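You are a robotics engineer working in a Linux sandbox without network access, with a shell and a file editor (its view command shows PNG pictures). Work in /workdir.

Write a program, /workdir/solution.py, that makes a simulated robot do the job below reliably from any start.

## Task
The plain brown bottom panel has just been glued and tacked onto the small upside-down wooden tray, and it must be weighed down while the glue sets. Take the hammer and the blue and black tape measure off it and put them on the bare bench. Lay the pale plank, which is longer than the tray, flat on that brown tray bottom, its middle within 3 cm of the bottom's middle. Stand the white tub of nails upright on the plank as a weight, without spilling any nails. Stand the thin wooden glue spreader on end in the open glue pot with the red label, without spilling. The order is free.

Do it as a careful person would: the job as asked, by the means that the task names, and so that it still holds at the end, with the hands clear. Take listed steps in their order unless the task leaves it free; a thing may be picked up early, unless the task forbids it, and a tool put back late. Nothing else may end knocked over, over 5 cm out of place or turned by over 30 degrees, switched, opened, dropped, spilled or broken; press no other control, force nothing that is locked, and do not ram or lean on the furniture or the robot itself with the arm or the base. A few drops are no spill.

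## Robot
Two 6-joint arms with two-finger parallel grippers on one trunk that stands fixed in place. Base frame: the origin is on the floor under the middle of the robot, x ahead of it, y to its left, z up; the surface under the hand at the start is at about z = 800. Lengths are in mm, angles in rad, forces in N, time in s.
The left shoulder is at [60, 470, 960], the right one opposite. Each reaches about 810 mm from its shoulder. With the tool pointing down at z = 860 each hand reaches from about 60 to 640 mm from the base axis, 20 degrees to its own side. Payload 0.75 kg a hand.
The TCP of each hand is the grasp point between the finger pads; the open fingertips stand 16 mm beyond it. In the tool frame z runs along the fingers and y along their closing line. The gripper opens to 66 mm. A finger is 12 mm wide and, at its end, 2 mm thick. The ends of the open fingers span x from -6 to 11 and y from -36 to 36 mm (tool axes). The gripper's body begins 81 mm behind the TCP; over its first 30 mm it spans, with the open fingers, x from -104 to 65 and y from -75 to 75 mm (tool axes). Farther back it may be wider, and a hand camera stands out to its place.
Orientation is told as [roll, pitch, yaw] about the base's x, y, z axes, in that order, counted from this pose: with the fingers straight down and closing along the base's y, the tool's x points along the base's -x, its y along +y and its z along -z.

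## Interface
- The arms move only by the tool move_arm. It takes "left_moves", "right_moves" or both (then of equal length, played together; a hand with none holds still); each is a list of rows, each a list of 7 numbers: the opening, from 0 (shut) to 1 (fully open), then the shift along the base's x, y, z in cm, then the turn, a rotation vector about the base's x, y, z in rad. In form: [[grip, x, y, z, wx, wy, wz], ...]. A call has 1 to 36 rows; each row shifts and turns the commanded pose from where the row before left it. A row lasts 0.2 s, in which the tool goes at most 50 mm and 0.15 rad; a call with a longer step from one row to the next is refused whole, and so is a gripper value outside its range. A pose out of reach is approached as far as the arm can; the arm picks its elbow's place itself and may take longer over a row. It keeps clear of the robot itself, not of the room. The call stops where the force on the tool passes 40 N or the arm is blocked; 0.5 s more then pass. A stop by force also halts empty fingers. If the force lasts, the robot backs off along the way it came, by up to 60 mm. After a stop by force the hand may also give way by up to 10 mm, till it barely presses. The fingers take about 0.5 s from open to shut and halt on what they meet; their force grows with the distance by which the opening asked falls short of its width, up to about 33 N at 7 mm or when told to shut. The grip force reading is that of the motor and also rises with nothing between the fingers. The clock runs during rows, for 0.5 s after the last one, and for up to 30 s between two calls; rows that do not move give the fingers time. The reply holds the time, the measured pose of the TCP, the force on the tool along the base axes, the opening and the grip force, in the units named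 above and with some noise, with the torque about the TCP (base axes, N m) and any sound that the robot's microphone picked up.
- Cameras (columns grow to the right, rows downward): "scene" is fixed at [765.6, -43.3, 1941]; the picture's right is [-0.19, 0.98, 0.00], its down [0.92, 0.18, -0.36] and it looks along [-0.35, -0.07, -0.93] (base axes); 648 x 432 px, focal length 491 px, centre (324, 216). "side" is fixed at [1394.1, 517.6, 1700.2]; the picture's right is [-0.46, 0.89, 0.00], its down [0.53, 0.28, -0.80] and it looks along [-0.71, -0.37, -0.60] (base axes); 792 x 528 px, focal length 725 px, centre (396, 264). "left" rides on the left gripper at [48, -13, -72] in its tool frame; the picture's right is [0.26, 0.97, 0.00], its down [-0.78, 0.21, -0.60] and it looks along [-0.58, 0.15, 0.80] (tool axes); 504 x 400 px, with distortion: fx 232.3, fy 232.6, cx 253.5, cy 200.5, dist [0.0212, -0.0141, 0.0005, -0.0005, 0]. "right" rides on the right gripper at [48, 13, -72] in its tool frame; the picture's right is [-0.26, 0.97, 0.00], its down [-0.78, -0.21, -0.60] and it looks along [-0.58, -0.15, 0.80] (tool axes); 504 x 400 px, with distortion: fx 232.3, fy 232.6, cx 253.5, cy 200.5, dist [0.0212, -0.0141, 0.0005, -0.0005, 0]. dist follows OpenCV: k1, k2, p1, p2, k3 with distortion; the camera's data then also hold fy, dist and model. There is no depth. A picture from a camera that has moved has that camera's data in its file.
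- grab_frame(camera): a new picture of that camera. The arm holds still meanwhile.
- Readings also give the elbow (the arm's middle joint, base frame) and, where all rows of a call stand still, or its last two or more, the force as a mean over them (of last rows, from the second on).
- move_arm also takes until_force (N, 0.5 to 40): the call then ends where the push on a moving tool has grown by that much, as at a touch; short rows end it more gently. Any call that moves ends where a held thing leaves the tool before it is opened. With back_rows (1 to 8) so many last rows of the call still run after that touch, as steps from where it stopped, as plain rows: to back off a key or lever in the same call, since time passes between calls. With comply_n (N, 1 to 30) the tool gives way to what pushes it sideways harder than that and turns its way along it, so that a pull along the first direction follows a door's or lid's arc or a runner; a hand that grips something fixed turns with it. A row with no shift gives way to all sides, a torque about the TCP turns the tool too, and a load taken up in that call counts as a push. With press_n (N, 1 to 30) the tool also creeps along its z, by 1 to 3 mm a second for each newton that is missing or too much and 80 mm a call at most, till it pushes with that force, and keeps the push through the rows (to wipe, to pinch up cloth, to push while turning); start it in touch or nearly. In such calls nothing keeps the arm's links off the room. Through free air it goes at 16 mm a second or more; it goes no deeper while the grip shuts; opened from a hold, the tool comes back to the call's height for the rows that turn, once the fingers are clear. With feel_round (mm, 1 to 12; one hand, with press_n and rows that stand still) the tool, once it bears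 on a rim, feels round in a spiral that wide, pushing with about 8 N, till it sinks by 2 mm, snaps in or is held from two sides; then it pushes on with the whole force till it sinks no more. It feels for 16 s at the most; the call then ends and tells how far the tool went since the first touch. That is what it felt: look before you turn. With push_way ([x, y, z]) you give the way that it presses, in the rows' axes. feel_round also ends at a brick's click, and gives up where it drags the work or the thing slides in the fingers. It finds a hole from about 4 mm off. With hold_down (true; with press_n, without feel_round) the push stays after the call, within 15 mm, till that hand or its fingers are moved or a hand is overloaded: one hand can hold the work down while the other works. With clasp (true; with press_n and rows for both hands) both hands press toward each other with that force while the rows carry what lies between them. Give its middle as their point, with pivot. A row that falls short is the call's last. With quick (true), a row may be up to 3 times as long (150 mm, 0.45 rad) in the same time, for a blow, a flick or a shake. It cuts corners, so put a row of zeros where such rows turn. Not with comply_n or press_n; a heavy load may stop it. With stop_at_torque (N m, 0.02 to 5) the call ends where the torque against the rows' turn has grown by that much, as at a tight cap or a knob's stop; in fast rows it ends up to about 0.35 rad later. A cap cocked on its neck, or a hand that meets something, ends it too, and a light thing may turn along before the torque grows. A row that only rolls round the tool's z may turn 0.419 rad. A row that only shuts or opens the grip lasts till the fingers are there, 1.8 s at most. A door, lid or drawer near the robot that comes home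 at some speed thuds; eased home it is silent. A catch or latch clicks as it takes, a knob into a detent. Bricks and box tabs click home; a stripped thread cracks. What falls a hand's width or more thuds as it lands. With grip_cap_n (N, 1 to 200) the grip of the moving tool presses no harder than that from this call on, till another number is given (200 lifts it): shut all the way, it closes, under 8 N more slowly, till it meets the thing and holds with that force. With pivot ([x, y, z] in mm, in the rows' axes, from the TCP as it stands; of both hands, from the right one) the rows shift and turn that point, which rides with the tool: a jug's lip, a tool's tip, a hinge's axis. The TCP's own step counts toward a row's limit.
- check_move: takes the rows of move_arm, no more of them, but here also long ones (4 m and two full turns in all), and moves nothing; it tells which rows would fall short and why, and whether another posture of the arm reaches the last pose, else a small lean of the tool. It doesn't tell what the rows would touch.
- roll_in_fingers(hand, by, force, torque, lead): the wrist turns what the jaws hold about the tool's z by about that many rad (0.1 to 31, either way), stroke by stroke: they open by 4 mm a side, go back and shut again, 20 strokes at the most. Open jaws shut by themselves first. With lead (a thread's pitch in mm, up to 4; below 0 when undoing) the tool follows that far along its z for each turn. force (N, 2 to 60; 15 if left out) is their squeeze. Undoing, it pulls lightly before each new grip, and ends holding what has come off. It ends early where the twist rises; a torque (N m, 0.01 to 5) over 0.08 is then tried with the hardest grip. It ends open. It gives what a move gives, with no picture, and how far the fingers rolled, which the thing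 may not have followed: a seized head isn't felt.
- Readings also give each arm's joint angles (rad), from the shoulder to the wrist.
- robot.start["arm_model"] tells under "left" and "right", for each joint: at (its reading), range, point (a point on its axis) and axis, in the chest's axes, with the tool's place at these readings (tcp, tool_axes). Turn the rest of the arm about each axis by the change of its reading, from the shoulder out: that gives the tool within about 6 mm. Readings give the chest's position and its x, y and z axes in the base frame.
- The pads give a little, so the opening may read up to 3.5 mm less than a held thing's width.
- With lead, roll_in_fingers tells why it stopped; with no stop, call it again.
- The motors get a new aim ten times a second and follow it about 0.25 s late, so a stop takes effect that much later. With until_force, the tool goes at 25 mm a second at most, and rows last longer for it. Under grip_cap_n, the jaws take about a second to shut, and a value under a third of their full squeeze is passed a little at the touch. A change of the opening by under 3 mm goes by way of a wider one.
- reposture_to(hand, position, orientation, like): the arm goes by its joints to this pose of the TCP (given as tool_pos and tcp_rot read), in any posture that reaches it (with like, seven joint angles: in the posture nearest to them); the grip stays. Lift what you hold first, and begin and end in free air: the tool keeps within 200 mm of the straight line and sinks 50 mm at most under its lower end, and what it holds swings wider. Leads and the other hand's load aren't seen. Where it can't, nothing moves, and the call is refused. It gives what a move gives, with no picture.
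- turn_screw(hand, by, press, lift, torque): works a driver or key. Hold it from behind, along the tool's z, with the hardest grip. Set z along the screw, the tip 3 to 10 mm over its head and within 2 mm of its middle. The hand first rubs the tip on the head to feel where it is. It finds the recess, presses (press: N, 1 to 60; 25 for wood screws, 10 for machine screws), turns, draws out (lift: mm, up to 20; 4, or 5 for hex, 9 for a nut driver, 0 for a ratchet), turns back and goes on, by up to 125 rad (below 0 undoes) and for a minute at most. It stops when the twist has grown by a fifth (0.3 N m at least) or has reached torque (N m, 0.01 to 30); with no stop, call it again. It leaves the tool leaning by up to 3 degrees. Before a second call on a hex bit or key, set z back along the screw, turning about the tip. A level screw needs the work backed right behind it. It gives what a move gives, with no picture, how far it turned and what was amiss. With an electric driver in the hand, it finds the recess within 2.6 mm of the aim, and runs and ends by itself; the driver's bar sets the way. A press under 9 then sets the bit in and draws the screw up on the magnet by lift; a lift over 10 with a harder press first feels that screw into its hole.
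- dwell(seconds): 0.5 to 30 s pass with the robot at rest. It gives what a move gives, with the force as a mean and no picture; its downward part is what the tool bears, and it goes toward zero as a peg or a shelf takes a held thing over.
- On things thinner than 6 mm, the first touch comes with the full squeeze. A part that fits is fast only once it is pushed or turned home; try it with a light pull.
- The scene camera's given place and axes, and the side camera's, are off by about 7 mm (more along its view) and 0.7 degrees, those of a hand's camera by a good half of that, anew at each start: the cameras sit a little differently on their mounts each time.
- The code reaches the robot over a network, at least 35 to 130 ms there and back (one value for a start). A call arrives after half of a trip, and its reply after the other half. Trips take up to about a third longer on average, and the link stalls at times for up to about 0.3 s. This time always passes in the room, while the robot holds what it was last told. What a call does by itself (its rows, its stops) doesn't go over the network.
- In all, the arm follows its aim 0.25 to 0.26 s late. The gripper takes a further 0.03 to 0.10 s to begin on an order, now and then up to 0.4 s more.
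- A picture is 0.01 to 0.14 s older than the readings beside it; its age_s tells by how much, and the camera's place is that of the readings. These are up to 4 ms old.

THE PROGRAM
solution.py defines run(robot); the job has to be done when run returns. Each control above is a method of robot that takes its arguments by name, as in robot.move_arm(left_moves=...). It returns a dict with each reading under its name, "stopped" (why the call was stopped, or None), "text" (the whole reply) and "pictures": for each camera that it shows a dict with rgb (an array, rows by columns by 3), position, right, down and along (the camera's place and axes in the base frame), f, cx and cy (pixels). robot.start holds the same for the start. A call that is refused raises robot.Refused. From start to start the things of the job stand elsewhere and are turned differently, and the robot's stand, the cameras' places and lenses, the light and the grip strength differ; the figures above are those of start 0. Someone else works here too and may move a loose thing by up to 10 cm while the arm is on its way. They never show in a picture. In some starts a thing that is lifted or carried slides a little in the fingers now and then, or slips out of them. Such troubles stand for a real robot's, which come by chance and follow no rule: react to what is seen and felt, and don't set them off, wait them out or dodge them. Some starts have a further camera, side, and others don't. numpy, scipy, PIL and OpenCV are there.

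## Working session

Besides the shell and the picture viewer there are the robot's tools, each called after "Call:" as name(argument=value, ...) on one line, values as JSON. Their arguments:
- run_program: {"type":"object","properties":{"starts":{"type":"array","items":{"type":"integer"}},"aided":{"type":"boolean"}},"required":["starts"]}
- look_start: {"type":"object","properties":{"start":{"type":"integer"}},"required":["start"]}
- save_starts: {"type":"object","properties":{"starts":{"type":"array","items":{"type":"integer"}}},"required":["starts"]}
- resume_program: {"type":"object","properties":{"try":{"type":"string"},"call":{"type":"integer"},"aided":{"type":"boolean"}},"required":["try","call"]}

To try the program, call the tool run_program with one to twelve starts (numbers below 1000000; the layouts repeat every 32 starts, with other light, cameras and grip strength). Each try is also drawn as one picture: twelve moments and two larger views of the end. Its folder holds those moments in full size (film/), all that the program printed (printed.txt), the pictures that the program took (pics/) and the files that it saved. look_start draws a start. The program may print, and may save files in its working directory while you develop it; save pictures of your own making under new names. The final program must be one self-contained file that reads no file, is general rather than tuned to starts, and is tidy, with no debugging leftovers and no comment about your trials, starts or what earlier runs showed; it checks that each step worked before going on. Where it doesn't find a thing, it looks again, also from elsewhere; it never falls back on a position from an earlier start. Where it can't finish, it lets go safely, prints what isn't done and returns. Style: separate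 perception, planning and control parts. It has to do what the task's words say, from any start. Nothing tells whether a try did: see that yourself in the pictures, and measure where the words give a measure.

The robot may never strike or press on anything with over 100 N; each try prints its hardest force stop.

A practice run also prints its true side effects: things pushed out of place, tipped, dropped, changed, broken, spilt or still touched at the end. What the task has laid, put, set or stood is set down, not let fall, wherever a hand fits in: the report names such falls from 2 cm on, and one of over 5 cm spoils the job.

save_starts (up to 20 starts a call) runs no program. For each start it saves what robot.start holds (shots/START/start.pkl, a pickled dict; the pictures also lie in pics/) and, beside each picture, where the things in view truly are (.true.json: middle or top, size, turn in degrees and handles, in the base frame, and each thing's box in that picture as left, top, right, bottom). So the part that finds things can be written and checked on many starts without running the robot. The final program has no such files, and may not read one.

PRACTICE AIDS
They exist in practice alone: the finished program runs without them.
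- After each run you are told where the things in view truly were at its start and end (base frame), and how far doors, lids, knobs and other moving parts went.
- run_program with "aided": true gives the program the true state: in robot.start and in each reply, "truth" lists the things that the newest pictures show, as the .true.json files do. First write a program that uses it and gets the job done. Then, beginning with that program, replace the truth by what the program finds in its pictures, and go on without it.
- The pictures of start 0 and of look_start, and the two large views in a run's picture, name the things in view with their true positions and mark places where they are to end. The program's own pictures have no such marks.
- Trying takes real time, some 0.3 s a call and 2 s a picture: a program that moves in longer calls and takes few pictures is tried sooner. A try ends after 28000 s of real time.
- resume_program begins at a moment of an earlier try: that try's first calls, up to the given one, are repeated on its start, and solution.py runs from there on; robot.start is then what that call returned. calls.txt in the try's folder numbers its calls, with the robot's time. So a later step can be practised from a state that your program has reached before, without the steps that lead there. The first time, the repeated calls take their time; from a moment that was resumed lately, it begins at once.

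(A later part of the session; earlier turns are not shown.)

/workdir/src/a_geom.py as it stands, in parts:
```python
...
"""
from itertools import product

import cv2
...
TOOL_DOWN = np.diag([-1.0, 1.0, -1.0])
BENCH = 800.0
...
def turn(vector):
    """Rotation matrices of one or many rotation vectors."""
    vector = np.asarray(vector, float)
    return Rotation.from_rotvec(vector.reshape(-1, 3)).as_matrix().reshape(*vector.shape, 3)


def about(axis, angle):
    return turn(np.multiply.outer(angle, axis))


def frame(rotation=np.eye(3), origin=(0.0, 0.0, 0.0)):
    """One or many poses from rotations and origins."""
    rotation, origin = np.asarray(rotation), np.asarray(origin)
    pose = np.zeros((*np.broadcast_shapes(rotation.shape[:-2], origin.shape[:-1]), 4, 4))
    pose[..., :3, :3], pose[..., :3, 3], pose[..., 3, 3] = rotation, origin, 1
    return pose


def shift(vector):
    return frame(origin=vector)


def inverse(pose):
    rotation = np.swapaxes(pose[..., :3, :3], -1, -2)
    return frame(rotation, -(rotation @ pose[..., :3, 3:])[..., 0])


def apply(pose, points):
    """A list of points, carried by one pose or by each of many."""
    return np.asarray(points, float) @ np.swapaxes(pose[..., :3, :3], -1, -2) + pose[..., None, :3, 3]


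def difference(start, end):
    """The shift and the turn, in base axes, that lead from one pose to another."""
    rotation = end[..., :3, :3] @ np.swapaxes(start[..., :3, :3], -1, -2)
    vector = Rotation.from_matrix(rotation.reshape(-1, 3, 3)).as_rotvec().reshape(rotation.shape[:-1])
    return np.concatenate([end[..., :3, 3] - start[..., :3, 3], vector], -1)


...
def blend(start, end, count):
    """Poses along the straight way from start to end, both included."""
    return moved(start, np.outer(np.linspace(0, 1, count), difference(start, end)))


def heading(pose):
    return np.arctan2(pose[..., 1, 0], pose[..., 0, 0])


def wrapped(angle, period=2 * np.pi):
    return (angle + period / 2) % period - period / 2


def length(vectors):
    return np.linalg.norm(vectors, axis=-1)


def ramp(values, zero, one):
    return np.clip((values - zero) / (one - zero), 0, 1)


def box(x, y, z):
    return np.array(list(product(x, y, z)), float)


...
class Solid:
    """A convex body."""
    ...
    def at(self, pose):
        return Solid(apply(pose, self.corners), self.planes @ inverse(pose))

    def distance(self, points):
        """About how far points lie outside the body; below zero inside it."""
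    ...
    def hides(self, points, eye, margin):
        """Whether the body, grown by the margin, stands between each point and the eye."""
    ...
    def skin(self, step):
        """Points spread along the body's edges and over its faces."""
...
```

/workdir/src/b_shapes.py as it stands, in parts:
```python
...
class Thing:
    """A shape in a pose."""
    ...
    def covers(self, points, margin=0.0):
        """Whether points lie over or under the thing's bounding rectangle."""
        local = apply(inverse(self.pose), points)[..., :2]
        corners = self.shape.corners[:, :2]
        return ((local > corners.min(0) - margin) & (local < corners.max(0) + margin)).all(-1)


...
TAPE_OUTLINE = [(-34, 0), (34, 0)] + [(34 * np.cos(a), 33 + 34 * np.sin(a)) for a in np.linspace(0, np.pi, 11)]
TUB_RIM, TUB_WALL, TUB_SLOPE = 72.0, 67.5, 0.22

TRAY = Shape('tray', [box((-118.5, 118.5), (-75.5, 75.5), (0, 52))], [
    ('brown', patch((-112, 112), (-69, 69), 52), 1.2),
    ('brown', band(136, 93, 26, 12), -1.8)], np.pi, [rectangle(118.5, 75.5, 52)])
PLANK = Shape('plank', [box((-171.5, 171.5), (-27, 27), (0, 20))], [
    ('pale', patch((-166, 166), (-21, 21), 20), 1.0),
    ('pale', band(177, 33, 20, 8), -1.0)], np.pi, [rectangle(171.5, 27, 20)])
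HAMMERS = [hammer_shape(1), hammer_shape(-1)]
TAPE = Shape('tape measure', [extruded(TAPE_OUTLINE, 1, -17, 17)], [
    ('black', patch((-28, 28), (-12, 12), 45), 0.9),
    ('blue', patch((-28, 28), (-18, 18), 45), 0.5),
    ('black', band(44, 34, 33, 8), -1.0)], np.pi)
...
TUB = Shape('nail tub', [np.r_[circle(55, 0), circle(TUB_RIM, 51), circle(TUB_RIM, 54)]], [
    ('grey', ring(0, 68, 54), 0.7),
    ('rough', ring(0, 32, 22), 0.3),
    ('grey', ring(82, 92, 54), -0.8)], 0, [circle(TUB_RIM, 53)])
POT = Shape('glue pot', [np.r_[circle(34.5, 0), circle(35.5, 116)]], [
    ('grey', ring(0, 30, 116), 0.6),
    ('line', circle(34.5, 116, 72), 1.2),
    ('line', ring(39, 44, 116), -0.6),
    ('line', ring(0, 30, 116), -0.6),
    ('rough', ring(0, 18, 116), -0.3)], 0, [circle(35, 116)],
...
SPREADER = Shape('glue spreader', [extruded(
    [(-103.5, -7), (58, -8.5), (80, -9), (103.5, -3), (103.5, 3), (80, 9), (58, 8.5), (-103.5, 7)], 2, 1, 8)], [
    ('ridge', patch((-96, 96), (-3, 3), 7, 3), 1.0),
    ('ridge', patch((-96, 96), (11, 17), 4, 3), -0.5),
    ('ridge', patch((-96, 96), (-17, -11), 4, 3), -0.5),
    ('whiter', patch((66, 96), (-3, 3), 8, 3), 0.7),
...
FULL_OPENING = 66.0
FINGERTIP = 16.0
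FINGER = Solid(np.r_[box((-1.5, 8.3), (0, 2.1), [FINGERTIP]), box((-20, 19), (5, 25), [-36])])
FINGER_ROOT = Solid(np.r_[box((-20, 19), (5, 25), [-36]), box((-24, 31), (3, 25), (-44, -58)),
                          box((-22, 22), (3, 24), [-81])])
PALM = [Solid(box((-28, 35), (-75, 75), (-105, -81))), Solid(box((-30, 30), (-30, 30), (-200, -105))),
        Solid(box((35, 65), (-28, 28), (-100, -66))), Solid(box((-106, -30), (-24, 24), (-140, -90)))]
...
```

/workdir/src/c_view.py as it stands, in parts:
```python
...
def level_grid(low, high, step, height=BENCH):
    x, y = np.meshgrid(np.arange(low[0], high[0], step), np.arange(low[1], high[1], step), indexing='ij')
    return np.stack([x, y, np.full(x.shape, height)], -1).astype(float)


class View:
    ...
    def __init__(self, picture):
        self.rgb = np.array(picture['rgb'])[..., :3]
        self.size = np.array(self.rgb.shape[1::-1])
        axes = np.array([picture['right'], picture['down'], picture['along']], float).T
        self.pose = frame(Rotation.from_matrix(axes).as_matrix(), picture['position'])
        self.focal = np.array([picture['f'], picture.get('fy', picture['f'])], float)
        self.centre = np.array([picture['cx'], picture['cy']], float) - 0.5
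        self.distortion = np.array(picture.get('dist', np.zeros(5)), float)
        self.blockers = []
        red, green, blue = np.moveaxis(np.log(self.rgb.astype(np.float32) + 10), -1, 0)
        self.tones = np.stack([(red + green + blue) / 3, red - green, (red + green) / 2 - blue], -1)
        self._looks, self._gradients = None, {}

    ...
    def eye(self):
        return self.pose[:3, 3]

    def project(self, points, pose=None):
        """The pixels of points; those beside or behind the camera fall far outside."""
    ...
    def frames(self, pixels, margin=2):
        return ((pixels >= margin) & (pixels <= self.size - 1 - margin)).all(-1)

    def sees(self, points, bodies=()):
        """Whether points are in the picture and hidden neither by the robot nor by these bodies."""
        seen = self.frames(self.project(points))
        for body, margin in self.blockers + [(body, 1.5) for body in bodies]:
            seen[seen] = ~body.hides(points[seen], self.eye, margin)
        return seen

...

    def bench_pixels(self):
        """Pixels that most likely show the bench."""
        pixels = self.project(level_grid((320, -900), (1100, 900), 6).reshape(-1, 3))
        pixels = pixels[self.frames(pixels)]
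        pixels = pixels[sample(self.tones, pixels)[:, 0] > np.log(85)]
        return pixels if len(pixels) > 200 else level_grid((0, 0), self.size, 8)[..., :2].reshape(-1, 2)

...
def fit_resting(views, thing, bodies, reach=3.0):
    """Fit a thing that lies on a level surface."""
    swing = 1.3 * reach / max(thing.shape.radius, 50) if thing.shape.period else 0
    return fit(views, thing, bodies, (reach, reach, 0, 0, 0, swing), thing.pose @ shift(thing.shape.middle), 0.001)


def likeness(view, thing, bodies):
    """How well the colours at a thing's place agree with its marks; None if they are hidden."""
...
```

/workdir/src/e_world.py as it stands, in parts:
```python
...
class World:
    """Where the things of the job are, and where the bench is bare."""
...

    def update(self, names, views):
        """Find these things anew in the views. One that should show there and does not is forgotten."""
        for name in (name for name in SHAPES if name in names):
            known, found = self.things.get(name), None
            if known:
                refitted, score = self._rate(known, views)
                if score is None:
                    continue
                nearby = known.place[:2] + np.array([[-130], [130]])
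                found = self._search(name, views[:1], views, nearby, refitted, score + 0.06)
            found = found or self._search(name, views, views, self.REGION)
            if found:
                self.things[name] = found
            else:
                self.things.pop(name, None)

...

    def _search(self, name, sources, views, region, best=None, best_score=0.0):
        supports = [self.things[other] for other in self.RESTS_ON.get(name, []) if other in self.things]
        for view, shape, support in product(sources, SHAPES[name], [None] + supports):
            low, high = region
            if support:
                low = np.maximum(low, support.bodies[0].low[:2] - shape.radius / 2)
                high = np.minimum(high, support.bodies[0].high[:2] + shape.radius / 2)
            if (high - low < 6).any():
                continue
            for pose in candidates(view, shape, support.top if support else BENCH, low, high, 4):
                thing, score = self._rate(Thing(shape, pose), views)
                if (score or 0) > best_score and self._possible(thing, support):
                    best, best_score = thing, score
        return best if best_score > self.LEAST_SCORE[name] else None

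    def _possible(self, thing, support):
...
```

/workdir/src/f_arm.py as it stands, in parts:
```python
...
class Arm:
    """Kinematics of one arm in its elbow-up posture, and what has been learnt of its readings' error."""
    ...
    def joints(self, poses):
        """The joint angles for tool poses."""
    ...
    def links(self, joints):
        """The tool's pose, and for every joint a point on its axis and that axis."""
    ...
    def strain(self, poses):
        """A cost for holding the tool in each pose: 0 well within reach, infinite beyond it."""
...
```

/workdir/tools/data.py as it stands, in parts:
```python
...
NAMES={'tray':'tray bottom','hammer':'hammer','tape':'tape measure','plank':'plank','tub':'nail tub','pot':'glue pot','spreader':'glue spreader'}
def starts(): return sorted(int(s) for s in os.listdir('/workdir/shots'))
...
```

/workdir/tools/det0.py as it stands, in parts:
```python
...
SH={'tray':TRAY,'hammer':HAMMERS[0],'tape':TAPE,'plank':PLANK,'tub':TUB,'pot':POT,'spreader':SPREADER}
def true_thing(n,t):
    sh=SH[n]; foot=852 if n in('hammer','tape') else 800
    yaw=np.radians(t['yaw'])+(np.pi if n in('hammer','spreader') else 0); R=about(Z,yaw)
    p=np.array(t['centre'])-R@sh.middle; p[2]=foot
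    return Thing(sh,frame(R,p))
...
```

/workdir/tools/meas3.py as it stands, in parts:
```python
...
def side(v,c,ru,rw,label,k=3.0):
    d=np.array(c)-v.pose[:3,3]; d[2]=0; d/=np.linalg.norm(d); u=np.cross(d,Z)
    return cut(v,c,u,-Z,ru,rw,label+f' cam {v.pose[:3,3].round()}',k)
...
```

```bash
cd /workdir; python3 - <<'E'
p='src/c_view.py'; s=open(p).read()
s=s.replace("        self.blockers = []\n","        self._blockers = []\n")
a=s.index("    def sees(self"); b=s.index("    def bench_pixels")
s=s[:a]+'''    def block(self, bodies, margin):
        """Note parts of the robot that stand in the picture; they keep their place before the camera."""
        self._blockers += [(body.at(inverse(self.pose)), margin) for body in bodies]

    def sees(self, points, bodies=()):
        """Whether points are in the picture and hidden neither by the robot nor by these bodies."""
        seen = self.frames(self.project(points))
        local = apply(inverse(self.pose), points)
        for body, margin in self._blockers:
            seen[seen] = ~body.hides(local[seen], np.zeros(3), margin)
        for body in bodies:
            seen[seen] = ~body.hides(points[seen], self.eye, 1.5)
        return seen

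    def uncovered(self, bodies, margin):
        """The mask of the pixels that show neither the robot nor these bodies."""
        mask = np.ones(self.size[::-1], np.uint8)
        for body, extra in self._blockers + [(body.at(inverse(self.pose)), 0) for body in bodies]:
            corners = (body.corners[:, None] + (margin + extra) * np.r_[np.eye(3), -np.eye(3)]).reshape(-1, 3)
            pixels = self.project(corners[corners[:, 2] > 3], np.eye(4))
            if len(pixels) > 2:
                cv2.fillConvexPoly(mask, cv2.convexHull(pixels.astype(np.int32)), 0)
        return mask.astype(np.float32)

'''+s[b:]
open(p,'w').write(s)

p='src/e_world.py'; s=open(p).read()
a=s.index("    def update(self"); b=s.index("    def _search")
s=s[:a]+'''    def track(self, names, views, thorough=False):
        """Follow known things to where the views show them. Returns those that should show and do not."""
        lost = []
        for name in (name for name in SHAPES if name in names and name in self.things):
            thing, score = self._rate(self.things[name], views)
            if score is None:
                continue
            if thorough or score < self.LEAST_SCORE[name] + 0.1:
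                nearby = thing.place[:2] + np.array([[-130], [130]])
                other = self._search(name, views, views, nearby, score + 0.08)
                if other:
                    thing, score = other, np.inf
            if score > self.LEAST_SCORE[name] - 0.2:
                self.things[name] = thing
            else:
                lost.append(name)
        return lost

    def find(self, names, views):
        """Seek things all over the bench: in the first view, and then in the others."""
        for name in (name for name in SHAPES if name in names):
            self.things.pop(name, None)
            thing = self._search(name, views[:1], views, self.REGION) or self._search(name, views[1:], views, self.REGION)
            if thing:
                self.things[name] = thing

    def _rate(self, thing, views):
        """Fit a thing and score it; the score is None if too little of it shows."""
        others = [body for body in self.bodies(thing.name) if body.high[2] > thing.place[2] + 3]
        thing, edges = fit_resting(views, thing, others)
        colours = [value for value in (likeness(view, thing, others) for view in views) if value is not None]
        return thing, edges + max(colours) / 2 if edges and colours else None

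'''+s[b:]
s=s.replace("""    def _search(self, name, sources, views, region, best=None, best_score=0.0):
""","""    def _search(self, name, sources, views, region, least=0.0):
        best, best_score = None, max(least, self.LEAST_SCORE[name])
""").replace("        return best if best_score > self.LEAST_SCORE[name] else None\n","        return best\n")
open(p,'w').write(s)

p='src/b_shapes.py'; s=open(p).read()
s=s.replace("FINGERTIP = 16.0\n","FINGERTIPS = np.array([3.4, 0, 16])\n").replace("[FINGERTIP])","[16])")
s+='''

FINGER_SKIN = np.r_[FINGER.skin(7), FINGER_ROOT.skin(14)]
PALM_SKIN = np.concatenate([body.skin(20) for body in PALM])
FURNITURE = [Solid(box((200, 1700), (-1300, 1300), (700, BENCH))), Solid(box((-200, 215), (-640, 640), (700, 835)))]


def finger_skin(opening):
    return np.concatenate([(FINGER_SKIN + opening / 2 * Y) * (1, side, 1) for side in (1, -1)])
'''
open(p,'w').write(s)
E
cat > src/g_plan.py <<'E'
from f_arm import *


class Options(NamedTuple):
    """Poses to choose from, each with a cost."""
    poses: np.ndarray
    costs: np.ndarray

    @classmethod
    def of(cls, pairs):
        poses, costs = zip(*pairs)
        return cls(np.array(poses), np.array(costs, float))

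    def best(self, count):
        order = np.argsort(self.costs)[:count]
        order = order[np.isfinite(self.costs[order])]
        return Options(self.poses[order], self.costs[order])


class Handling(NamedTuple):
    """How a kind of thing is taken hold of."""
    grasps: Options       # tool poses in the thing's frame
    width: tuple          # what the opening reads with the thing held
    opening: float        # the opening before and after
    standoff: float       # how far the hand backs off to be clear of it
    speed: float          # mm a row with the thing held


def grasp(tips, azimuth, lean, tilt, opening):
    """A tool pose with the fingertips at a point, or as near as they get above the surface.

    The hand's camera faces the azimuth, the fingers lean that way and tilt across it.
    """
    rotation = about(Z, azimuth) @ about(X, tilt) @ about(Y, -lean) @ TOOL_DOWN
    pose = frame(rotation, tips - rotation @ FINGERTIPS)
    return shift(max(0, 2.5 - apply(pose, finger_skin(opening))[:, 2].min()) * Z) @ pose


LEANS = np.radians([-28, -20, -10, 0, 10, 20, 28, 34, 40])


def crosswise(places, height, tilts, width, opening, standoff, speed):
    """Handling by grasps across a thing's length, at places along it that each have a cost."""
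    return Handling(Options.of(
        (grasp((x, 0, height), azimuth, lean, tilt, opening), cost + 2 * lean ** 2 + 8 * abs(tilt))
        for (x, cost), azimuth, lean, tilt in product(places, (0, np.pi), LEANS, np.radians(tilts))),
        width, opening, standoff, speed)


def rim_grasps(depth=27.0):
    radius = TUB_WALL - TUB_SLOPE * depth
    return Options.of(
        (grasp(about(Z, angle) @ (radius, 0, TUB.height - depth), angle + way * np.pi / 2, lean, way * TUB_SLOPE, 26),
         3 * lean ** 2) for angle, way, lean in product(np.radians(range(0, 360, 15)), (1, -1), LEANS))


def spreader_grasps():
    """Grasps on the clean end, leaning so that the hand stays above the pot when the spreader hangs upright."""
    leans = [(0, 30, 0), (0, 20, 0.3), (0, 10, 0.9), (0, 0, 1.6), (np.pi, -25, 1.5), (np.pi, -12, 2.0)]
    return Options.of((grasp((x, 0, 0), azimuth, np.radians(lean), 0, 40), cost + more)
                      for (x, cost), (azimuth, lean, more) in product([(-42, 0), (-58, 0.4), (-78, 1)], leans))


HANDLING = {
    TAPE: crosswise([(0, 0), (-8, 0.4), (8, 0.4)], 27, (0, -6, 6, -12, 12), (26, 38), 58, 62, 22),
    **{hammer: crosswise([(x, (x - 26) / 14) for x in (26, 32, 40, 50, 62)], 0, (0, -6, 6, -12, 12), (17, 33), 48, 50, 20)
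       for hammer in HAMMERS},
    PLANK: crosswise([(x, abs(x) / 20) for x in range(-45, 46, 15)], 5, (0, -4, 4, -8, 8), (47, 59), 66, 45, 20),
    TUB: Handling(rim_grasps(), (-1, 9), 26, 55, 14),
    SPREADER: Handling(spreader_grasps(), (9, 22), 40, 45, 22)}


class Goal(NamedTuple):
    """Where a thing may be set down."""
    places: Options
    hover: float = 24.0           # the height from which it is lowered there
    upright: bool = True          # whether it stays level on the way
    holder: str = ''              # a thing that it goes into


def bench_goal(world, thing):
    """Bare bench near a thing, out of the way of what is still to be done."""
    shape, others = thing.shape, [other for other in world.things.values() if other.name != thing.name]
    turns = np.radians(range(0, 360, 30) if not shape.period else (0, -25, 25, -50, 50, -75, 75, -100, 100))
    spots = level_grid((280, -700), (760, 700), 20).reshape(-1, 1, 3)
    poses = frame(about(Z, heading(thing.pose) + turns), spots).reshape(-1, 4, 4)
    poses = poses[world.room(apply(poses, [shape.middle])[:, 0]) > 25]
    footprint = apply(poses, shape.skin[np.unique(np.round(shape.skin[:, :2] / 25), axis=0, return_index=True)[1]])
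    room = world.room(footprint).min(-1)
    costs = np.where(room > 15, ramp(room, 45, 15), np.inf) + length(poses[:, :2, 3] - thing.place[:2]) / 150
    if shape.period:
        costs += 0.5 * np.abs(wrapped(heading(poses) - heading(thing.pose)))
    if 'tray' in world.things:
        others.append(Thing(PLANK, world.things['tray'].pose))
    for other in others:
        costs += np.where(other.covers(footprint, 18).any(-1), np.inf, 0.8 * other.covers(footprint, 50).any(-1))
    return Goal(Options(poses, costs).best(400))


def plank_goal(world):
    tray = world.things['tray']
    return Goal(Options.of(
        (tray.pose @ frame(about(Z, end + skew), (x, y, TRAY.height)), 6 * abs(skew) + np.hypot(x, y) / 8)
        for end, skew, (x, y) in product((0, np.pi), np.radians([0, -7, 7, -14, 14, -22, 22]),
                                         [(0, 0), (10, 0), (-10, 0), (0, 10), (0, -10)])))


def tub_goal(world):
    plank = world.things['plank']
    middle = (inverse(plank.pose) @ world.things['tray'].pose)[0, 3]
    return Goal(Options.of((plank.pose @ frame(about(Z, angle), (middle + x, 0, PLANK.height)), abs(x) / 12)
                           for x, angle in product(range(-36, 37, 12), np.radians(range(0, 360, 15)))))


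def pot_goal(world):
    tip = world.things['glue pot'].place + POT_FLOOR * Z
    return Goal(Options.of((frame(about(Z, angle) @ about(Y, np.pi / 2), tip) @ shift(-SPREADER_TIP), 0)
                           for angle in np.radians(range(0, 360, 10))), POT.height + 20, False, 'glue pot')


def clearance(poses, points, bodies):
    """For each tool pose, the least distance of points that ride with the tool from the bodies."""
    places = apply(poses, points)
    result = np.full(len(poses), 60.0)
    for body in bodies:
        near = ((places.min(1) < body.high + 40) & (places.max(1) > body.low - 40)).all(-1)
        if near.any():
            result[near] = np.minimum(result[near], body.distance(places[near]).min(-1))
    return result


def backed(poses, distance):
    return poses @ shift(-distance * Z)


def raised(poses, height):
    return shift(height * Z) @ poses


class Leg(NamedTuple):
    """A move to a pose, either straight or along the arc that the joints make."""
    end: np.ndarray
    by_joints: bool = False

    def path(self, arm, start):
        way = difference(start, self.end)
        count = int(max(length(way[:3]) / 12, length(way[3:]) / 0.06)) + 2
        if not self.by_joints:
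            return blend(start, self.end, count)
        first, last = arm.joints(start), arm.joints(self.end)
        return arm.links(np.linspace(first, last, max(count, int(np.abs(last - first).max() / 0.06))))[0]


class Planner:
    """Chooses grasps, places and clear ways for one arm among the known things."""

    def __init__(self, arm, world):
        self.arm, self.world = arm, world

    def reachable(self, path):
        turns = np.abs(np.diff(self.arm.joints(path), axis=0))
        return np.isfinite(self.arm.strain(path[1:])).all() and turns.max() < 0.4

    def route(self, start, end, opening, load=None, upright=False):
        """The lowest clear way between two poses in free air, with a load given in the tool's frame."""
        bodies = FURNITURE + self.world.bodies(load.name if load else '')
        points = np.concatenate([PALM_SKIN, finger_skin(opening)] + ([apply(load.pose, load.shape.skin)] if load else []))
        margin = min(20, clearance(np.array([start, end]), points, bodies).min() - 3)
        for extra in (0, 15, 30, 50, 70, 95, 125, 160, 200):
            level = min(start[2, 3], end[2, 3]) + extra
            first, last = (raised(pose, max(0, level - pose[2, 3])) for pose in (start, end))
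            legs = [Leg(first), Leg(last, not upright), Leg(end)]
            paths = [leg.path(self.arm, pose) for leg, pose in zip(legs, (start, first, last))]
            if all(map(self.reachable, paths)) and clearance(np.concatenate(paths), points, bodies).min() > margin:
                return [leg for leg, path in zip(legs, paths) if not np.allclose(path[0], path[-1], atol=0.01)]
        return None

    def crowding(self, poses, thing):
        """A cost for going in to these tool poses round a thing, and out again; infinite if the hand would touch."""
        handling = HANDLING[thing.shape]
        fingers = finger_skin(handling.opening)
        beside = [body for body in FURNITURE + self.world.bodies(thing.name) if body.high[2] > thing.place[2] + 3]
        beneath = [body for body in FURNITURE + self.world.bodies(thing.name) if body not in beside]
        gaps = np.min([np.minimum(clearance(stage, np.r_[fingers, PALM_SKIN], beside),
                                  clearance(stage, PALM_SKIN, beneath + thing.bodies) + 4)
                       for stage in (backed(poses, share * handling.standoff) for share in (0, 0.5, 1))], 0)
        return np.where(gaps > 7, 1.5 * ramp(gaps, 22, 7), np.inf)

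    def grasps(self, thing):
        """The workable grasps of a thing, as tool poses in its frame."""
        handling = HANDLING[thing.shape]
        poses = thing.pose @ handling.grasps.poses
        costs = handling.grasps.costs + np.max([self.arm.strain(stage) for stage in (
            poses, backed(poses, handling.standoff), raised(poses, 30))], 0)
        poses, costs = Options(poses, costs).best(240)
        if len(poses) and thing.shape is not TUB:
            for share in (0, 0.3, 0.6):
                gaps = clearance(backed(poses, share * handling.standoff), finger_skin(handling.opening), thing.bodies)
                costs[gaps < 2.5] = np.inf
        if len(poses):
            costs += self.crowding(poses, thing)
        return Options(inverse(thing.pose) @ poses, costs).best(60)

    def deliveries(self, shape, starts, holds, goal):
        """Workable ways to take a thing to its goal, the best first.

        starts are the tool's poses once it is lifted, holds the tool's poses in the thing's frame.
        Yields (cost, index of the hold, place, route to above the place).
        """
        handling = HANDLING[shape]
        ends = goal.places.poses @ holds[:, None]
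        hovers = raised(ends, goal.hover)
        travel = length(self.arm.joints(hovers) - self.arm.joints(starts.poses)[:, None])
        costs = starts.costs[:, None] + goal.places.costs + 0.3 * travel + np.maximum(*map(self.arm.strain, (ends, hovers)))
        checked = routed = 0
        for flat in np.argsort(costs, axis=None):
            i, j = np.unravel_index(flat, costs.shape)
            checked += 1
            if not np.isfinite(costs[i, j]) or checked > 600 or routed > 30:
                return
            placed = Thing(shape, goal.places.poses[j])
            cost = costs[i, j] + self.crowding(ends[i, j][None], placed)[0]
            if np.isfinite(cost + self.arm.strain(backed(ends[i, j], handling.standoff))) and self._fits(placed, goal):
                routed += 1
                load = Thing(shape, inverse(holds[i]))
                route = self.route(starts.poses[i], hovers[i, j], handling.width[1], load, goal.upright)
                if route is not None:
                    yield cost, i, placed, route

    def _fits(self, placed, goal):
        beside = [body for body in self.world.bodies(placed.name, goal.holder) if body.high[2] > placed.place[2] + 3]
        return bool(goal.holder) or clearance(placed.pose[None], placed.shape.skin, beside)[0] > 6

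    def transfer(self, thing, goal):
        """The cheapest of the first few plans that take a thing to its goal: (cost, grasp), or None."""
        grasps = self.grasps(thing)
        if not len(grasps.poses) or not len(goal.places.poses):
            return None
        lifted = Options(raised(thing.pose @ grasps.poses, LIFT), grasps.costs)
        plans = [(cost, grasps.poses[i]) for cost, i, _, _ in
                 islice(self.deliveries(thing.shape, lifted, aligned(thing.shape, grasps.poses), goal), 4)]
        return min(plans, key=lambda plan: plan[0], default=None)


LIFT = 24.0


def aligned(shape, grasps):
    """Grasps as they turn out once the fingers have squared a flat-sided thing."""
    if shape is TUB:
        return grasps
    closing = grasps[..., :3, 1]
    square = turn(np.cross(closing, np.sign(closing[..., 1:2]) * Y))
    tips = grasps[..., :3, :3] @ FINGERTIPS + grasps[..., :3, 3]
    return shift(tips) @ frame(square) @ shift(-tips) @ grasps
E
python3 - <<'E'
p='/workdir/src/a_geom.py'; s=open(p).read()
s=s.replace("from itertools import product\n","from itertools import islice, product\nfrom typing import NamedTuple\n"); open(p,'w').write(s)
p='/workdir/src/b_shapes.py'; s=open(p).read()
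s=s.replace("TUB_RIM, TUB_WALL, TUB_SLOPE = 72.0, 67.5, 0.22\n","TUB_RIM, TUB_WALL, TUB_SLOPE = 72.0, 67.5, 0.22\nPOT_FLOOR = 5.0\nSPREADER_TIP = np.array([103.5, 0, 4.5])\n"); open(p,'w').write(s)
E
cat > tools/plan0.py <<'E'
from det0 import *
from g_plan import *
np.set_printoptions(suppress=True,linewidth=170,precision=1)
def rpose(r,h): return frame(Rotation.from_euler('xyz',r[h+'_tcp_rot']).as_matrix()@TOOL_DOWN, r[h+'_tool_pos'])
def one(s):
    d,th=load(s); w=World()
    for k in range(1,8):
        if all(v in th for v in NAMES.values()): break
        for s2 in starts():
            if s2%32==s%32: th={**load(s2)[1],**th}
    w.things={t.name:t for t in (true_thing(n,th[NAMES[n]]) for n in SH if NAMES[n] in th)}
    bare=np.zeros(World.ROOM_GRID.shape[:2],np.uint8); G=World.ROOM_GRID; bare[(G[...,0]>305)&(G[...,1]>-510)&(G[...,1]<620)&(length(G[...,:2]-(618,-380))>50)]=1
    for t in w.things.values(): bare[t.covers(G,8)]=0
    w._room=5*cv2.distanceTransform(bare,cv2.DIST_L2,5)
    P=[Planner(Arm(d,h),w) for h in('left','right')]; msg=f'{s:3d}'
    for n,g in (('tape measure',None),('hammer',None),('plank',plank_goal),('nail tub',tub_goal),('glue spreader',pot_goal)):
        t0=time.time()
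        if n not in w.things or (g is pot_goal and 'glue pot' not in w.things): msg+=' | ?'; continue
        t=w.things[n]; goal=g(w) if g else bench_goal(w,t)
        plans=[(r[0],r[1],p) for p in P for r in [p.transfer(t,goal)] if r]
        if not plans:
            msg+=f' | {n[:5]} NONE {[len(p.grasps(t).poses) for p in P]}'; w.things[n]=Thing(t.shape,goal.places.poses[0]); continue
        c,G_,p=min(plans,key=lambda x:x[0]); st=Options(raised(t.pose@G_[None],LIFT),np.zeros(1))
        c2,_,placed,route=next(p.deliveries(t.shape,st,aligned(t.shape,G_[None]),goal))
        lean=np.degrees(np.arcsin(-G_[2,0])); tilt=np.degrees(np.arcsin(G_[2,1])); top=max(l.end[2,3] for l in route)-(t.pose@G_)[2,3]
        msg+=f' | {p.arm.side[0]} c{c:.1f} l{lean:.0f} t{abs(tilt):.0f} x{(G_@np.r_[FINGERTIPS,1])[0]:.0f} h{top:.0f}'+(f' {placed.place[:2].round()}' if not g else '')+f' {time.time()-t0:.0f}s'
        w.things[n]=placed
    return msg
if __name__=='__main__':
    for m in Pool(2).map(one,[int(a) for a in sys.argv[1:]] or range(32)): print(m)
E
cd tools; export OMP_NUM_THREADS=1; time python3 plan0.py
```

```text
  0 | r c2.9 l40 t0 x0 h22 [ 540. -220.] 1s | l c5.9 l33 t12 x40 h22 [640. 300.] 1s | l c2.8 l34 t0 x-0 h76 1s | l c0.8 l-10 t13 x-59 h96 1s | l c2.5 l20 t0 x-42 h268 3s
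  1 | r c1.8 l-28 t0 x0 h22 [440. -80.] 1s | r c11.1 l39 t12 x62 h22 [ 460. -220.] 0s | r c5.8 l34 t0 x0 h94 1s | l c6.3 l-27 t13 x-0 h96 0s | l c1.6 l10 t0 x-42 h266 4s
  2 | r c1.2 l-0 t0 x-0 h22 [ 400. -340.] 1s | hamme NONE [0, 60] | r c2.4 l10 t4 x-0 h76 1s | nail  NONE [60, 0] | l c2.1 l20 t0 x-42 h268 4s
  3 | r c1.8 l-20 t0 x-0 h22 [ 380. -220.] 1s | r c4.8 l34 t6 x26 h22 [ 500. -240.] 1s | l c5.0 l20 t8 x15 h149 3s | l c0.3 l-0 t13 x31 h96 1s | l c1.1 l30 t0 x-42 h271 5s
  4 | r c1.4 l-10 t0 x0 h22 [ 400. -240.] 1s | hamme NONE [5, 60] | r c2.1 l28 t4 x0 h76 1s | l c1.2 l-27 t13 x53 h96 1s | glue  NONE [9, 0]
  5 | r c1.8 l-20 t0 x-0 h42 [ 500. -260.] 1s | r c9.3 l40 t6 x62 h22 [ 680. -100.] 1s | r c2.2 l34 t0 x-0 h94 1s | l c0.7 l-19 t13 x16 h96 1s | l c1.1 l20 t0 x-42 h268 4s
  6 | r c2.3 l-0 t0 x-0 h42 [ 540. -440.] 1s | hamme NONE [0, 60] | plank NONE [0, 0] | nail  NONE [35, 0] | l c2.3 l10 t0 x-42 h266 5s
  7 | r c1.2 l-0 t0 x-0 h22 [ 400. -300.] 1s | hamme NONE [0, 60] | r c0.7 l-10 t0 x-0 h94 1s | l c4.8 l33 t13 x-62 h96 1s | l c2.1 l10 t0 x-42 h266 5s
  8 | r c1.1 l-0 t0 x-0 h22 [ 360. -140.] 1s | hamme NONE [0, 60] | plank NONE [0, 0] | l c5.4 l-19 t13 x-16 h96 1s | l c1.6 l30 t0 x-42 h271 5s
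  9 | r c1.6 l-10 t0 x-0 h22 [ 500. -340.] 1s | hamme NONE [0, 60] | r c1.8 l34 t0 x-0 h76 1s | l c5.2 l39 t13 x16 h96 1s | l c1.1 l30 t0 x-42 h271 6s
 10 | r c1.5 l-0 t0 x-0 h22 [ 400. -280.] 2s | r c3.7 l34 t0 x26 h22 [ 640. -120.] 1s | r c2.4 l20 t4 x-0 h94 2s | l c0.6 l-10 t13 x-53 h96 1s | l c3.7 l-0 t0 x-42 h265 4s
 11 | r c1.8 l-10 t0 x-0 h42 [ 500. -300.] 1s | hamme NONE [5, 60] | r c1.2 l34 t0 x-0 h76 1s | l c1.1 l-19 t13 x59 h96 1s | l c1.5 l30 t0 x-42 h271 5s
 12 | r c1.5 l-0 t0 x-0 h22 [ 440. -320.] 1s | hamme NONE [0, 60] | r c0.8 l-20 t0 x0 h94 2s | l c4.4 l-19 t13 x59 h96 1s | l c1.9 l10 t0 x-42 h266 8s
 13 | r c1.0 l-0 t0 x-0 h22 [ 400. -200.] 1s | hamme NONE [0, 60] | r c1.1 l-28 t0 x-0 h94 1s | nail  NONE [33, 0] | l c1.2 l30 t0 x-42 h271 5s
 14 | r c1.5 l-0 t0 x-0 h22 [ 480. -360.] 1s | hamme NONE [0, 60] | r c0.9 l-20 t0 x0 h94 1s | nail  NONE [60, 0] | l c1.8 l10 t0 x-42 h266 1s
 15 | r c1.3 l-10 t0 x-0 h22 [ 440. -300.] 1s | r c5.2 l34 t6 x26 h22 [420.  60.] 1s | r c1.4 l34 t0 x-0 h94 1s | nail  NONE [60, 0] | l c1.1 l30 t0 x-42 h271 5s
 16 | r c1.5 l-20 t0 x-0 h22 [ 400. -200.] 1s | r c5.9 l33 t12 x26 h22 [ 520. -240.] 1s | r c3.8 l-28 t4 x0 h94 1s | l c0.8 l-19 t13 x44 h96 0s | l c1.8 l10 t0 x-42 h266 6s
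 17 | r c1.6 l-10 t0 x0 h22 [ 480. -320.] 1s | hamme NONE [0, 60] | r c3.5 l-20 t4 x-15 h76 1s | l c4.8 l-10 t13 x-31 h96 1s | l c1.7 l20 t0 x-42 h268 7s
 18 | r c1.5 l-0 t0 x-0 h22 [ 480. -340.] 1s | hamme NONE [0, 60] | r c0.6 l-20 t0 x-0 h76 1s | l c5.2 l-19 t13 x-0 h96 1s | l c3.0 l-0 t0 x-42 h265 3s
 19 | r c1.2 l-0 t0 x-0 h22 [ 400. -400.] 1s | hamme NONE [0, 60] | r c2.3 l-0 t4 x0 h76 1s | r c2.3 l-27 t13 x-0 h96 1s | l c1.0 l20 t0 x-42 h268 5s
 20 | r c1.2 l-0 t0 x-0 h22 [ 400. -260.] 1s | hamme NONE [0, 60] | r c1.6 l28 t4 x-0 h94 1s | l c2.8 l-19 t13 x62 h96 1s | l c3.0 l-0 t0 x-42 h265 1s
 21 | r c1.5 l-10 t0 x0 h22 [ 400. -220.] 1s | l c6.5 l33 t12 x40 h22 [640. 300.] 1s | r c4.1 l28 t8 x-0 h94 2s | l c0.9 l-19 t13 x44 h96 1s | l c1.2 l30 t0 x-42 h271 4s
 22 | r c1.5 l-0 t0 x-0 h22 [ 380. -280.] 2s | r c3.7 l34 t0 x26 h22 [ 640. -120.] 1s | r c1.7 l20 t4 x-0 h149 2s | l c0.6 l-10 t13 x-44 h96 0s | l c1.7 l10 t0 x-42 h266 3s
 23 | r c1.7 l-10 t0 x-0 h22 [ 500. -340.] 1s | hamme NONE [0, 53] | r c2.0 l34 t0 x-0 h94 1s | nail  NONE [60, 0] | l c1.1 l30 t0 x-42 h271 5s
 24 | r c1.6 l-10 t0 x-0 h22 [ 440. -240.] 1s | r c5.2 l34 t6 x40 h22 [ 640. -100.] 1s | l c3.0 l28 t8 x0 h149 2s | l c0.3 l-0 t13 x16 h96 1s | l c1.8 l20 t0 x-42 h268 6s
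 25 | r c1.6 l-0 t0 x0 h22 [ 480. -400.] 1s | hamme NONE [0, 60] | r c2.4 l10 t4 x-0 h76 1s | nail  NONE [60, 1] | l c2.1 l10 t0 x-42 h266 6s
 26 | r c1.8 l-20 t0 x-0 h22 [ 500. -300.] 1s | hamme NONE [0, 19] | r c3.4 l34 t0 x-0 h94 1s | nail  NONE [60, 0] | glue  NONE [0, 0]
 27 | r c1.2 l-0 t0 x-0 h22 [ 400. -280.] 1s | hamme NONE [0, 60] | r c1.7 l20 t0 x-0 h94 1s | l c3.3 l-27 t13 x16 h96 1s | l c1.3 l20 t0 x-42 h268 3s
 28 | r c1.3 l-10 t0 x-0 h22 [ 460. -340.] 1s | hamme NONE [0, 60] | r c1.9 l-20 t0 x-0 h94 1s | nail  NONE [60, 0] | l c1.3 l30 t0 x-42 h271 4s
 29 | r c1.3 l-10 t0 x-0 h22 [ 400. -220.] 1s | l c10.6 l33 t12 x40 h22 [660. 200.] 1s | r c1.1 l34 t0 x0 h76 1s | l c1.1 l-27 t13 x-31 h96 0s | l c1.2 l30 t0 x-42 h271 6s
 30 | r c1.6 l-0 t0 x0 h22 [ 480. -360.] 1s | hamme NONE [0, 60] | r c3.4 l20 t8 x-0 h76 1s | l c2.7 l39 t13 x53 h96 0s | l c2.3 l20 t0 x-42 h268 6s
 31 | r c1.9 l-20 t0 x0 h42 [ 420. -200.] 1s | l c2.1 l10 t0 x26 h22 [580. 240.] 1s | l c2.7 l10 t8 x-0 h76 1s | l c0.3 l-0 t13 x-16 h96 1s | glue  NONE [3, 0]
real	2m13.838s
user	4m11.036s
sys	0m3.234s
```

```bash
cd /workdir/tools; export OMP_NUM_THREADS=1; cat > /tmp/t.py <<'E'
import sys; sys.path.insert(0,'/workdir/tools')
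import plan0; from plan0 import *
import g_plan, collections
C=collections.Counter()
o_route=Planner.route
def route(self,start,end,opening,load=None,upright=False):
    r=o_route(self,start,end,opening,load,upright); C[load.name,'route',r is not None]+=1
    if r is None and C[load.name,'route',False]<3:
        last=raised(end,max(0,start[2,3]-end[2,3])); p=Leg(last,not upright).path(self.arm,start)
        print(load.name,start[:3,3],end[:3,3],self.arm.strain(p),self.arm.joints(p[[0,-1]]))
        bodies = FURNITURE + self.world.bodies(load.name); print(clearance(p,apply(load.pose, load.shape.skin),bodies),clearance(p,PALM_SKIN,bodies))
    return r
Planner.route=route
o_cr=Planner.crowding
def cr(self,poses,thing):
    r=o_cr(self,poses,thing)
    if len(poses)==1: C[thing.name,'crowd',bool(np.isfinite(r[0]))]+=1
    return r
Planner.crowding=cr
for s in (2,4): print(one(s)); print(C); C.clear()
E
python3 /tmp/t.py
```

```text
glue spreader [453.3 382.2 844.5] [ 308.1  194.  1091.6] [1.1 0.6 0.2 0.  0.  0.  0.  0.  0.  0.  0.  0.  0.  0.  0.  0.  0.  0.  0.  0.  0.  0.  0.  0.  0.  0.  0.  0.  0.  0. ] [[-0.1  0.7  1.4 -0.2  1.6  2.9]
 [-1.3  0.1  1.7  1.   1.7  1.3]]
[25.  27.8 30.5 33.  35.4 37.6 39.8 60.  60.  60.  60.  60.  60.  60.  60.  60.  60.  60.  40.3 35.8 29.9 24.4 18.6 13.9  6.   6.2  1.3  4.1 14.1 25. ] [60. 60. 60. 60. 60. 60. 60. 60. 60. 60. 60. 60. 60. 60. 60. 60. 60. 60. 60. 60. 60. 60. 60. 60. 60. 60. 60. 60. 60. 60.]
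glue spreader [453.3 382.2 844.5] [ 309.7  191.7 1091.6] [1.1 0.6 0.2 0.  0.  0.  0.  0.  0.  0.  0.  0.  0.  0.  0.  0.  0.  0.  0.  0.  0.  0.  0.  0.  0.  0.  0.  0.  0.  0. ] [[-0.1  0.7  1.4 -0.2  1.6  2.9]
 [-1.3  0.2  1.6  1.   1.8  1.2]]
[25.  28.2 31.2 34.  36.6 39.1 60.  60.  60.  60.  60.  60.  60.  60.  60.  60.  60.  40.7 37.8 32.3 26.6 20.7 15.1 10.5  2.9  6.2 -1.   4.2 14.1 25. ] [60. 60. 60. 60. 60. 60. 60. 60. 60. 60. 60. 60. 60. 60. 60. 60. 60. 60. 60. 60. 60. 60. 60. 60. 60. 60. 60. 60. 60. 60.]
  2 | r c1.2 l-0 t0 x-0 h22 [ 400. -340.] 1s | hamme NONE [0, 60] | r c2.4 l10 t4 x-0 h76 1s | nail  NONE [60, 0] | l c2.1 l20 t0 x-42 h268 6s
Counter({('glue spreader', 'crowd', True): 29, ('glue spreader', 'route', False): 24, ('tape measure', 'crowd', True): 5, ('tape measure', 'route', True): 5, ('plank', 'crowd', True): 5, ('plank', 'route', True): 5, ('glue spreader', 'route', True): 5})
glue spreader [329.6 394.4 843.7] [ 344.   270.2 1085.9] [0. 0. 0. 0. 0. 0. 0. 0. 0. 0. 0. 0. 0. 0. 0. 0. 0. 0. 0. 0. 0. 0. 0. 0. 0. 0. 0. 0. 0. 0. 0. 0. 0. 0. 0. 0. 0.] [[-0.3 -0.   2.5  0.1  0.6 -0.3]
 [-0.  -0.1  2.2 -1.4  1.5 -1.1]]
[ 25.   22.9  20.8  18.6  16.5  14.3  12.2  10.2   8.4   6.7   5.3   4.1   3.2   2.6   2.4   2.7   3.3   4.5   6.1   8.3  11.1  12.   11.7   6.5   5.8   5.8   6.3   2.7
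   1.8   0.2  -1.4  -6.6  -9.5 -11.4   0.2  12.3  25. ] [31.1 33.7 36.5 37.2 37.7 36.5 34.5 37.6 41.6 46.1 50.9 56.  56.7 58.1 60.  60.  60.  60.  60.  60.  60.  60.  60.  60.  60.  60.  60.  60.  60.  60.  60.  60.  60.
 60.  60.  60.  60. ]
glue spreader [329.6 394.4 843.7] [ 341.4  270.  1085.9] [0. 0. 0. 0. 0. 0. 0. 0. 0. 0. 0. 0. 0. 0. 0. 0. 0. 0. 0. 0. 0. 0. 0. 0. 0. 0. 0. 0. 0. 0. 0. 0. 0. 0. 0. 0. 0. 0.] [[-0.3 -0.   2.5  0.1  0.6 -0.3]
 [-0.  -0.2  2.3 -1.5  1.3 -1.1]]
[ 25.   23.8  22.5  21.   19.6  18.   16.5  15.   13.6  12.3  11.1  10.1   9.3   8.8   8.5   8.5   8.9   9.7  10.9  12.6  14.8  12.3   9.    9.8   9.5   6.8   5.9   6.6
   3.8   3.    1.7   0.5  -5.1  -8.2 -10.1   1.   12.7  25. ] [31.1 33.8 36.8 37.8 38.3 37.8 36.  39.  43.  47.7 52.7 57.2 57.7 58.9 60.  60.  60.  60.  60.  60.  60.  60.  60.  60.  60.  60.  60.  60.  60.  60.  60.  60.  60.
 60.  60.  60.  60.  60. ]
  4 | r c1.4 l-10 t0 x0 h22 [ 400. -240.] 1s | hamme NONE [5, 60] | r c2.1 l28 t4 x0 h76 1s | l c1.2 l-27 t13 x53 h96 1s | glue  NONE [9, 0]
Counter({('glue spreader', 'crowd', True): 31, ('glue spreader', 'route', False): 31, ('tape measure', 'crowd', False): 29, ('tape measure', 'crowd', True): 9, ('tape measure', 'route', True): 9, ('plank', 'crowd', True): 9, ('plank', 'route', True): 9, ('nail tub', 'crowd', True): 5, ('nail tub', 'route', True): 5})
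```

```bash
cd /workdir; python3 - <<'E'
p='src/g_plan.py'; s=open(p).read()
a=s.index("def crosswise"); b=s.index("def rim_grasps")
s=s[:a]+'''def cross_grasps(holds, opening, tilts, skews=(0,)):
    """Grasps across a thing. A hold is a point for the fingertips, the way the thing runs there, and a cost."""
    return Options.of(
        (grasp(tips, way + end + skew, lean, tilt, opening), cost + 2 * lean ** 2 + 8 * abs(tilt) + 3 * abs(skew))
        for (tips, way, cost), end, lean, tilt, skew in product(holds, (0, np.pi), LEANS, tilts, skews))


def hammer_grasps(side):
    """Grasps near the hammer's centre of mass: on the neck of the handle, or on the blunt end of the head."""
    holds = [((x, 0, 0), 0, (x - 26) / 12) for x in (26, 33, 42, 54)] + [((0, -28 * side, 0), np.pi / 2, 1.2)]
    return cross_grasps(holds, 48, (0, -0.1, 0.1), (0, -0.2, 0.2, -0.4, 0.4))


'''+s[b:]
a=s.index("HANDLING = {"); b=s.index("class Goal")
s=s[:a]+'''HANDLING = {
    TAPE: Handling(cross_grasps([((x, 0, 27), 0, abs(x) / 20) for x in (-8, 0, 8)], 58, (0, -0.1, 0.1), (0, -0.2, 0.2)),
                   (26, 38), 58, 62, 22),
    HAMMERS[0]: Handling(hammer_grasps(1), (15, 33), 48, 50, 20),
    HAMMERS[1]: Handling(hammer_grasps(-1), (15, 33), 48, 50, 20),
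    PLANK: Handling(cross_grasps([((x, 0, 5), 0, abs(x) / 20) for x in range(-45, 46, 15)], 66, (0, -0.07, 0.07, -0.14, 0.14)),
                    (47, 59), 66, 45, 20),
    TUB: Handling(rim_grasps(), (-1, 9), 26, 55, 14),
    SPREADER: Handling(spreader_grasps(), (9, 22), 40, 45, 22)}


'''+s[b:]
a=s.index("def aligned")
s=s[:a]+'''def aligned(shape, grasps):
    """Grasps as they turn out once the fingers have squared a flat-sided thing."""
    if shape is TUB:
        return grasps
    closing = grasps[..., :3, 1]
    square = turn(np.cross(closing, np.round(closing)))
    tips = grasps[..., :3, :3] @ FINGERTIPS + grasps[..., :3, 3]
    return shift(tips) @ frame(square) @ shift(-tips) @ grasps
'''
s=s.replace("for extra in (0, 15, 30, 50, 70, 95, 125, 160, 200):\n            level = min(start[2, 3], end[2, 3]) + extra\n",
"low, high = sorted((start[2, 3], end[2, 3]))\n        for level in np.r_[np.arange(low, high - 10, 50), high + np.array([0, 15, 30, 50, 75, 105, 140])]:\n")
s=s.replace('''def bench_goal(world, thing):
    """Bare bench near a thing, out of the way of what is still to be done."""''','''def bench_goal(world, thing, arms):
    """Bare bench near a thing, within reach of these arms and out of the way of what is still to be done."""''')
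s=s.replace('''    if shape.period:
        costs += 0.5''','''    for arm in arms:
        distance = length(poses[:, :2, 3] - arm.shoulder[:2])
        costs += 4 * ramp(distance, 500, 720) + ramp(distance, 330, 230)
    if shape.period:
        costs += 0.5''')
s=s.replace('''        costs += np.where(other.covers(footprint, 18).any(-1), np.inf, 0.8 * other.covers(footprint, 50).any(-1))
''','''        near = [other.covers(footprint, margin).any(-1) for margin in (15, 35, 65)]
        to_be_taken = other.name in ('plank', 'nail tub', 'glue spreader', 'glue pot') and other.place[2] < BENCH + 10
        costs += np.where(near[0], np.inf, 0.5 * near[1] + to_be_taken * (4 * near[1] + 1.5 * near[2]))
''').replace("others.append(Thing(PLANK, world.things['tray'].pose))","others.append(Thing(PLANK, raised(world.things['tray'].pose, TRAY.height)))")
s+='''

class Plan(NamedTuple):
    cost: float
    side: str
    grasp: np.ndarray
    goal: Callable                # gives the goal from the world as it then is


def best_plan(planners, thing, goal_for):
    """The cheapest plan of either arm. goal_for(world, thing, arm) gives the goal."""
    plans = []
    for planner in planners:
        found = planner.transfer(thing, goal_for(planner.world, thing, planner.arm))
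        if found:
            plans.append(Plan(found[0], planner.arm.side, found[1], goal_for))
    return min(plans, key=lambda plan: plan.cost, default=None)


def plan_step(planners, thing, goal_for):
    """Plan to take a thing to its goal; or, if that is hard, to a spot on the bench from which it is easy."""
    best = best_plan(planners, thing, goal_for)
    if best and best.cost < 4:
        return best
    world, tried = planners[0].world, []
    for pose in bench_goal(world, thing, [planner.arm for planner in planners]).places.poses:
        if len(tried) == 8 or any(length(pose[:2, 3] - other) < 50 for other in tried + [thing.place[:2]]):
            continue
        tried.append(pose[:2, 3])
        second = best_plan(planners, Thing(thing.shape, pose), goal_for)
        first = second and best_plan(planners, thing, partial(spot_goal, pose))
        if first and (not best or first.cost + second.cost + 1 < best.cost):
            best = first._replace(cost=first.cost + second.cost + 1)
    return best


def spot_goal(pose, world, thing, arm):
    turns = (0,) if thing.shape.period else np.radians(range(0, 360, 15))
    return Goal(Options.of((pose @ frame(about(Z, angle)), 0) for angle in turns))
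'''
s=s.replace("def plank_goal(world):","def plank_goal(world, thing, arm):").replace("def tub_goal(world):","def tub_goal(world, thing, arm):").replace("def pot_goal(world):","def pot_goal(world, thing, arm):")
s=s.replace("def plank_goal","def aside_goal(world, thing, arm):\n    return bench_goal(world, thing, [arm])\n\n\ndef plank_goal")
open(p,'w').write(s)
p='/workdir/src/a_geom.py'; s=open(p).read()
s=s.replace("from itertools import islice, product\nfrom typing import NamedTuple\n","from functools import partial\nfrom itertools import islice, product\nfrom typing import Callable, NamedTuple\n"); open(p,'w').write(s)
p='tools/plan0.py'; s=open(p).read()
a=s.index("    for n,g in (("); b=s.index("    return msg")
s=s[:a]+'''    for n,g in (('tape measure',aside_goal),('hammer',aside_goal),('plank',plank_goal),('nail tub',tub_goal),('glue spreader',pot_goal)):
      for k in range(3):
        t0=time.time()
        if n not in w.things or (g is pot_goal and 'glue pot' not in w.things): msg+=' | ?'; break
        t=w.things[n]; pl=plan_step(P,t,g)
        if not pl:
            msg+=f' | {n[:5]} NONE {[len(p.grasps(t).poses) for p in P]} {t.place[:2].round()} {np.degrees(heading(t.pose)):.0f}'; w.things[n]=Thing(t.shape,g(w,t,P[1].arm).places.poses[0]); break
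        p=P[pl.side=='right']; G_=pl.grasp; st=Options(raised(t.pose@G_[None],LIFT),np.zeros(1))
        c2,_,placed,route=next(p.deliveries(t.shape,st,aligned(t.shape,G_[None]),pl.goal(w,t,p.arm)))
        lean=np.degrees(np.arcsin(-G_[2,0])); tilt=np.degrees(np.arcsin(G_[2,1])); top=max(l.end[2,3] for l in route)-(t.pose@G_)[2,3]
        msg+=f' {"+" if k else "|"} {p.arm.side[0]}{pl.cost:.1f} l{lean:.0f}'+(f' t{abs(tilt):.0f} x{(G_@np.r_[FINGERTIPS,1])[0]:.0f}' if t.shape is not TUB else '')+(f' h{top:.0f}' if 97<top<260 else '')+(f' {placed.place[:2].round()}' if n=='hammer' or pl.goal is not g else '')+(f' {time.time()-t0:.0f}s' if time.time()-t0>6 else '')
        w.things[n]=placed
        if pl.goal is g: break
'''+s[b:]
open(p,'w').write(s)
E
cd tools; export OMP_NUM_THREADS=1; time python3 plan0.py
```

```text
multiprocessing.pool.RemoteTraceback: 
"""
Traceback (most recent call last):
  File "/workdir/tools/plan0.py", line 25, in one
    lean=np.degrees(np.arcsin(-G_[2,0])); tilt=np.degrees(np.arcsin(G_[2,1])); top=max(l.end[2,3] for l in route)-(t.pose@G_)[2,3]
                                                                                   ~~~^^^^^^^^^^^^^^^^^^^^^^^^^^^
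ValueError: max() iterable argument is empty
"""

The above exception was the direct cause of the following exception:

Traceback (most recent call last):
  File "/workdir/tools/plan0.py", line 31, in <module>
    for m in Pool(2).map(one,[int(a) for a in sys.argv[1:]] or range(32)): print(m)
             ~~~~~~~~~~~^^^^^^^^^^^^^^^^^^^^^^^^^^^^^^^^^^^^^^^^^^^^^^^^^
ValueError: max() iterable argument is empty

real	1m36.331s
user	2m42.531s
sys	0m5.004s
```

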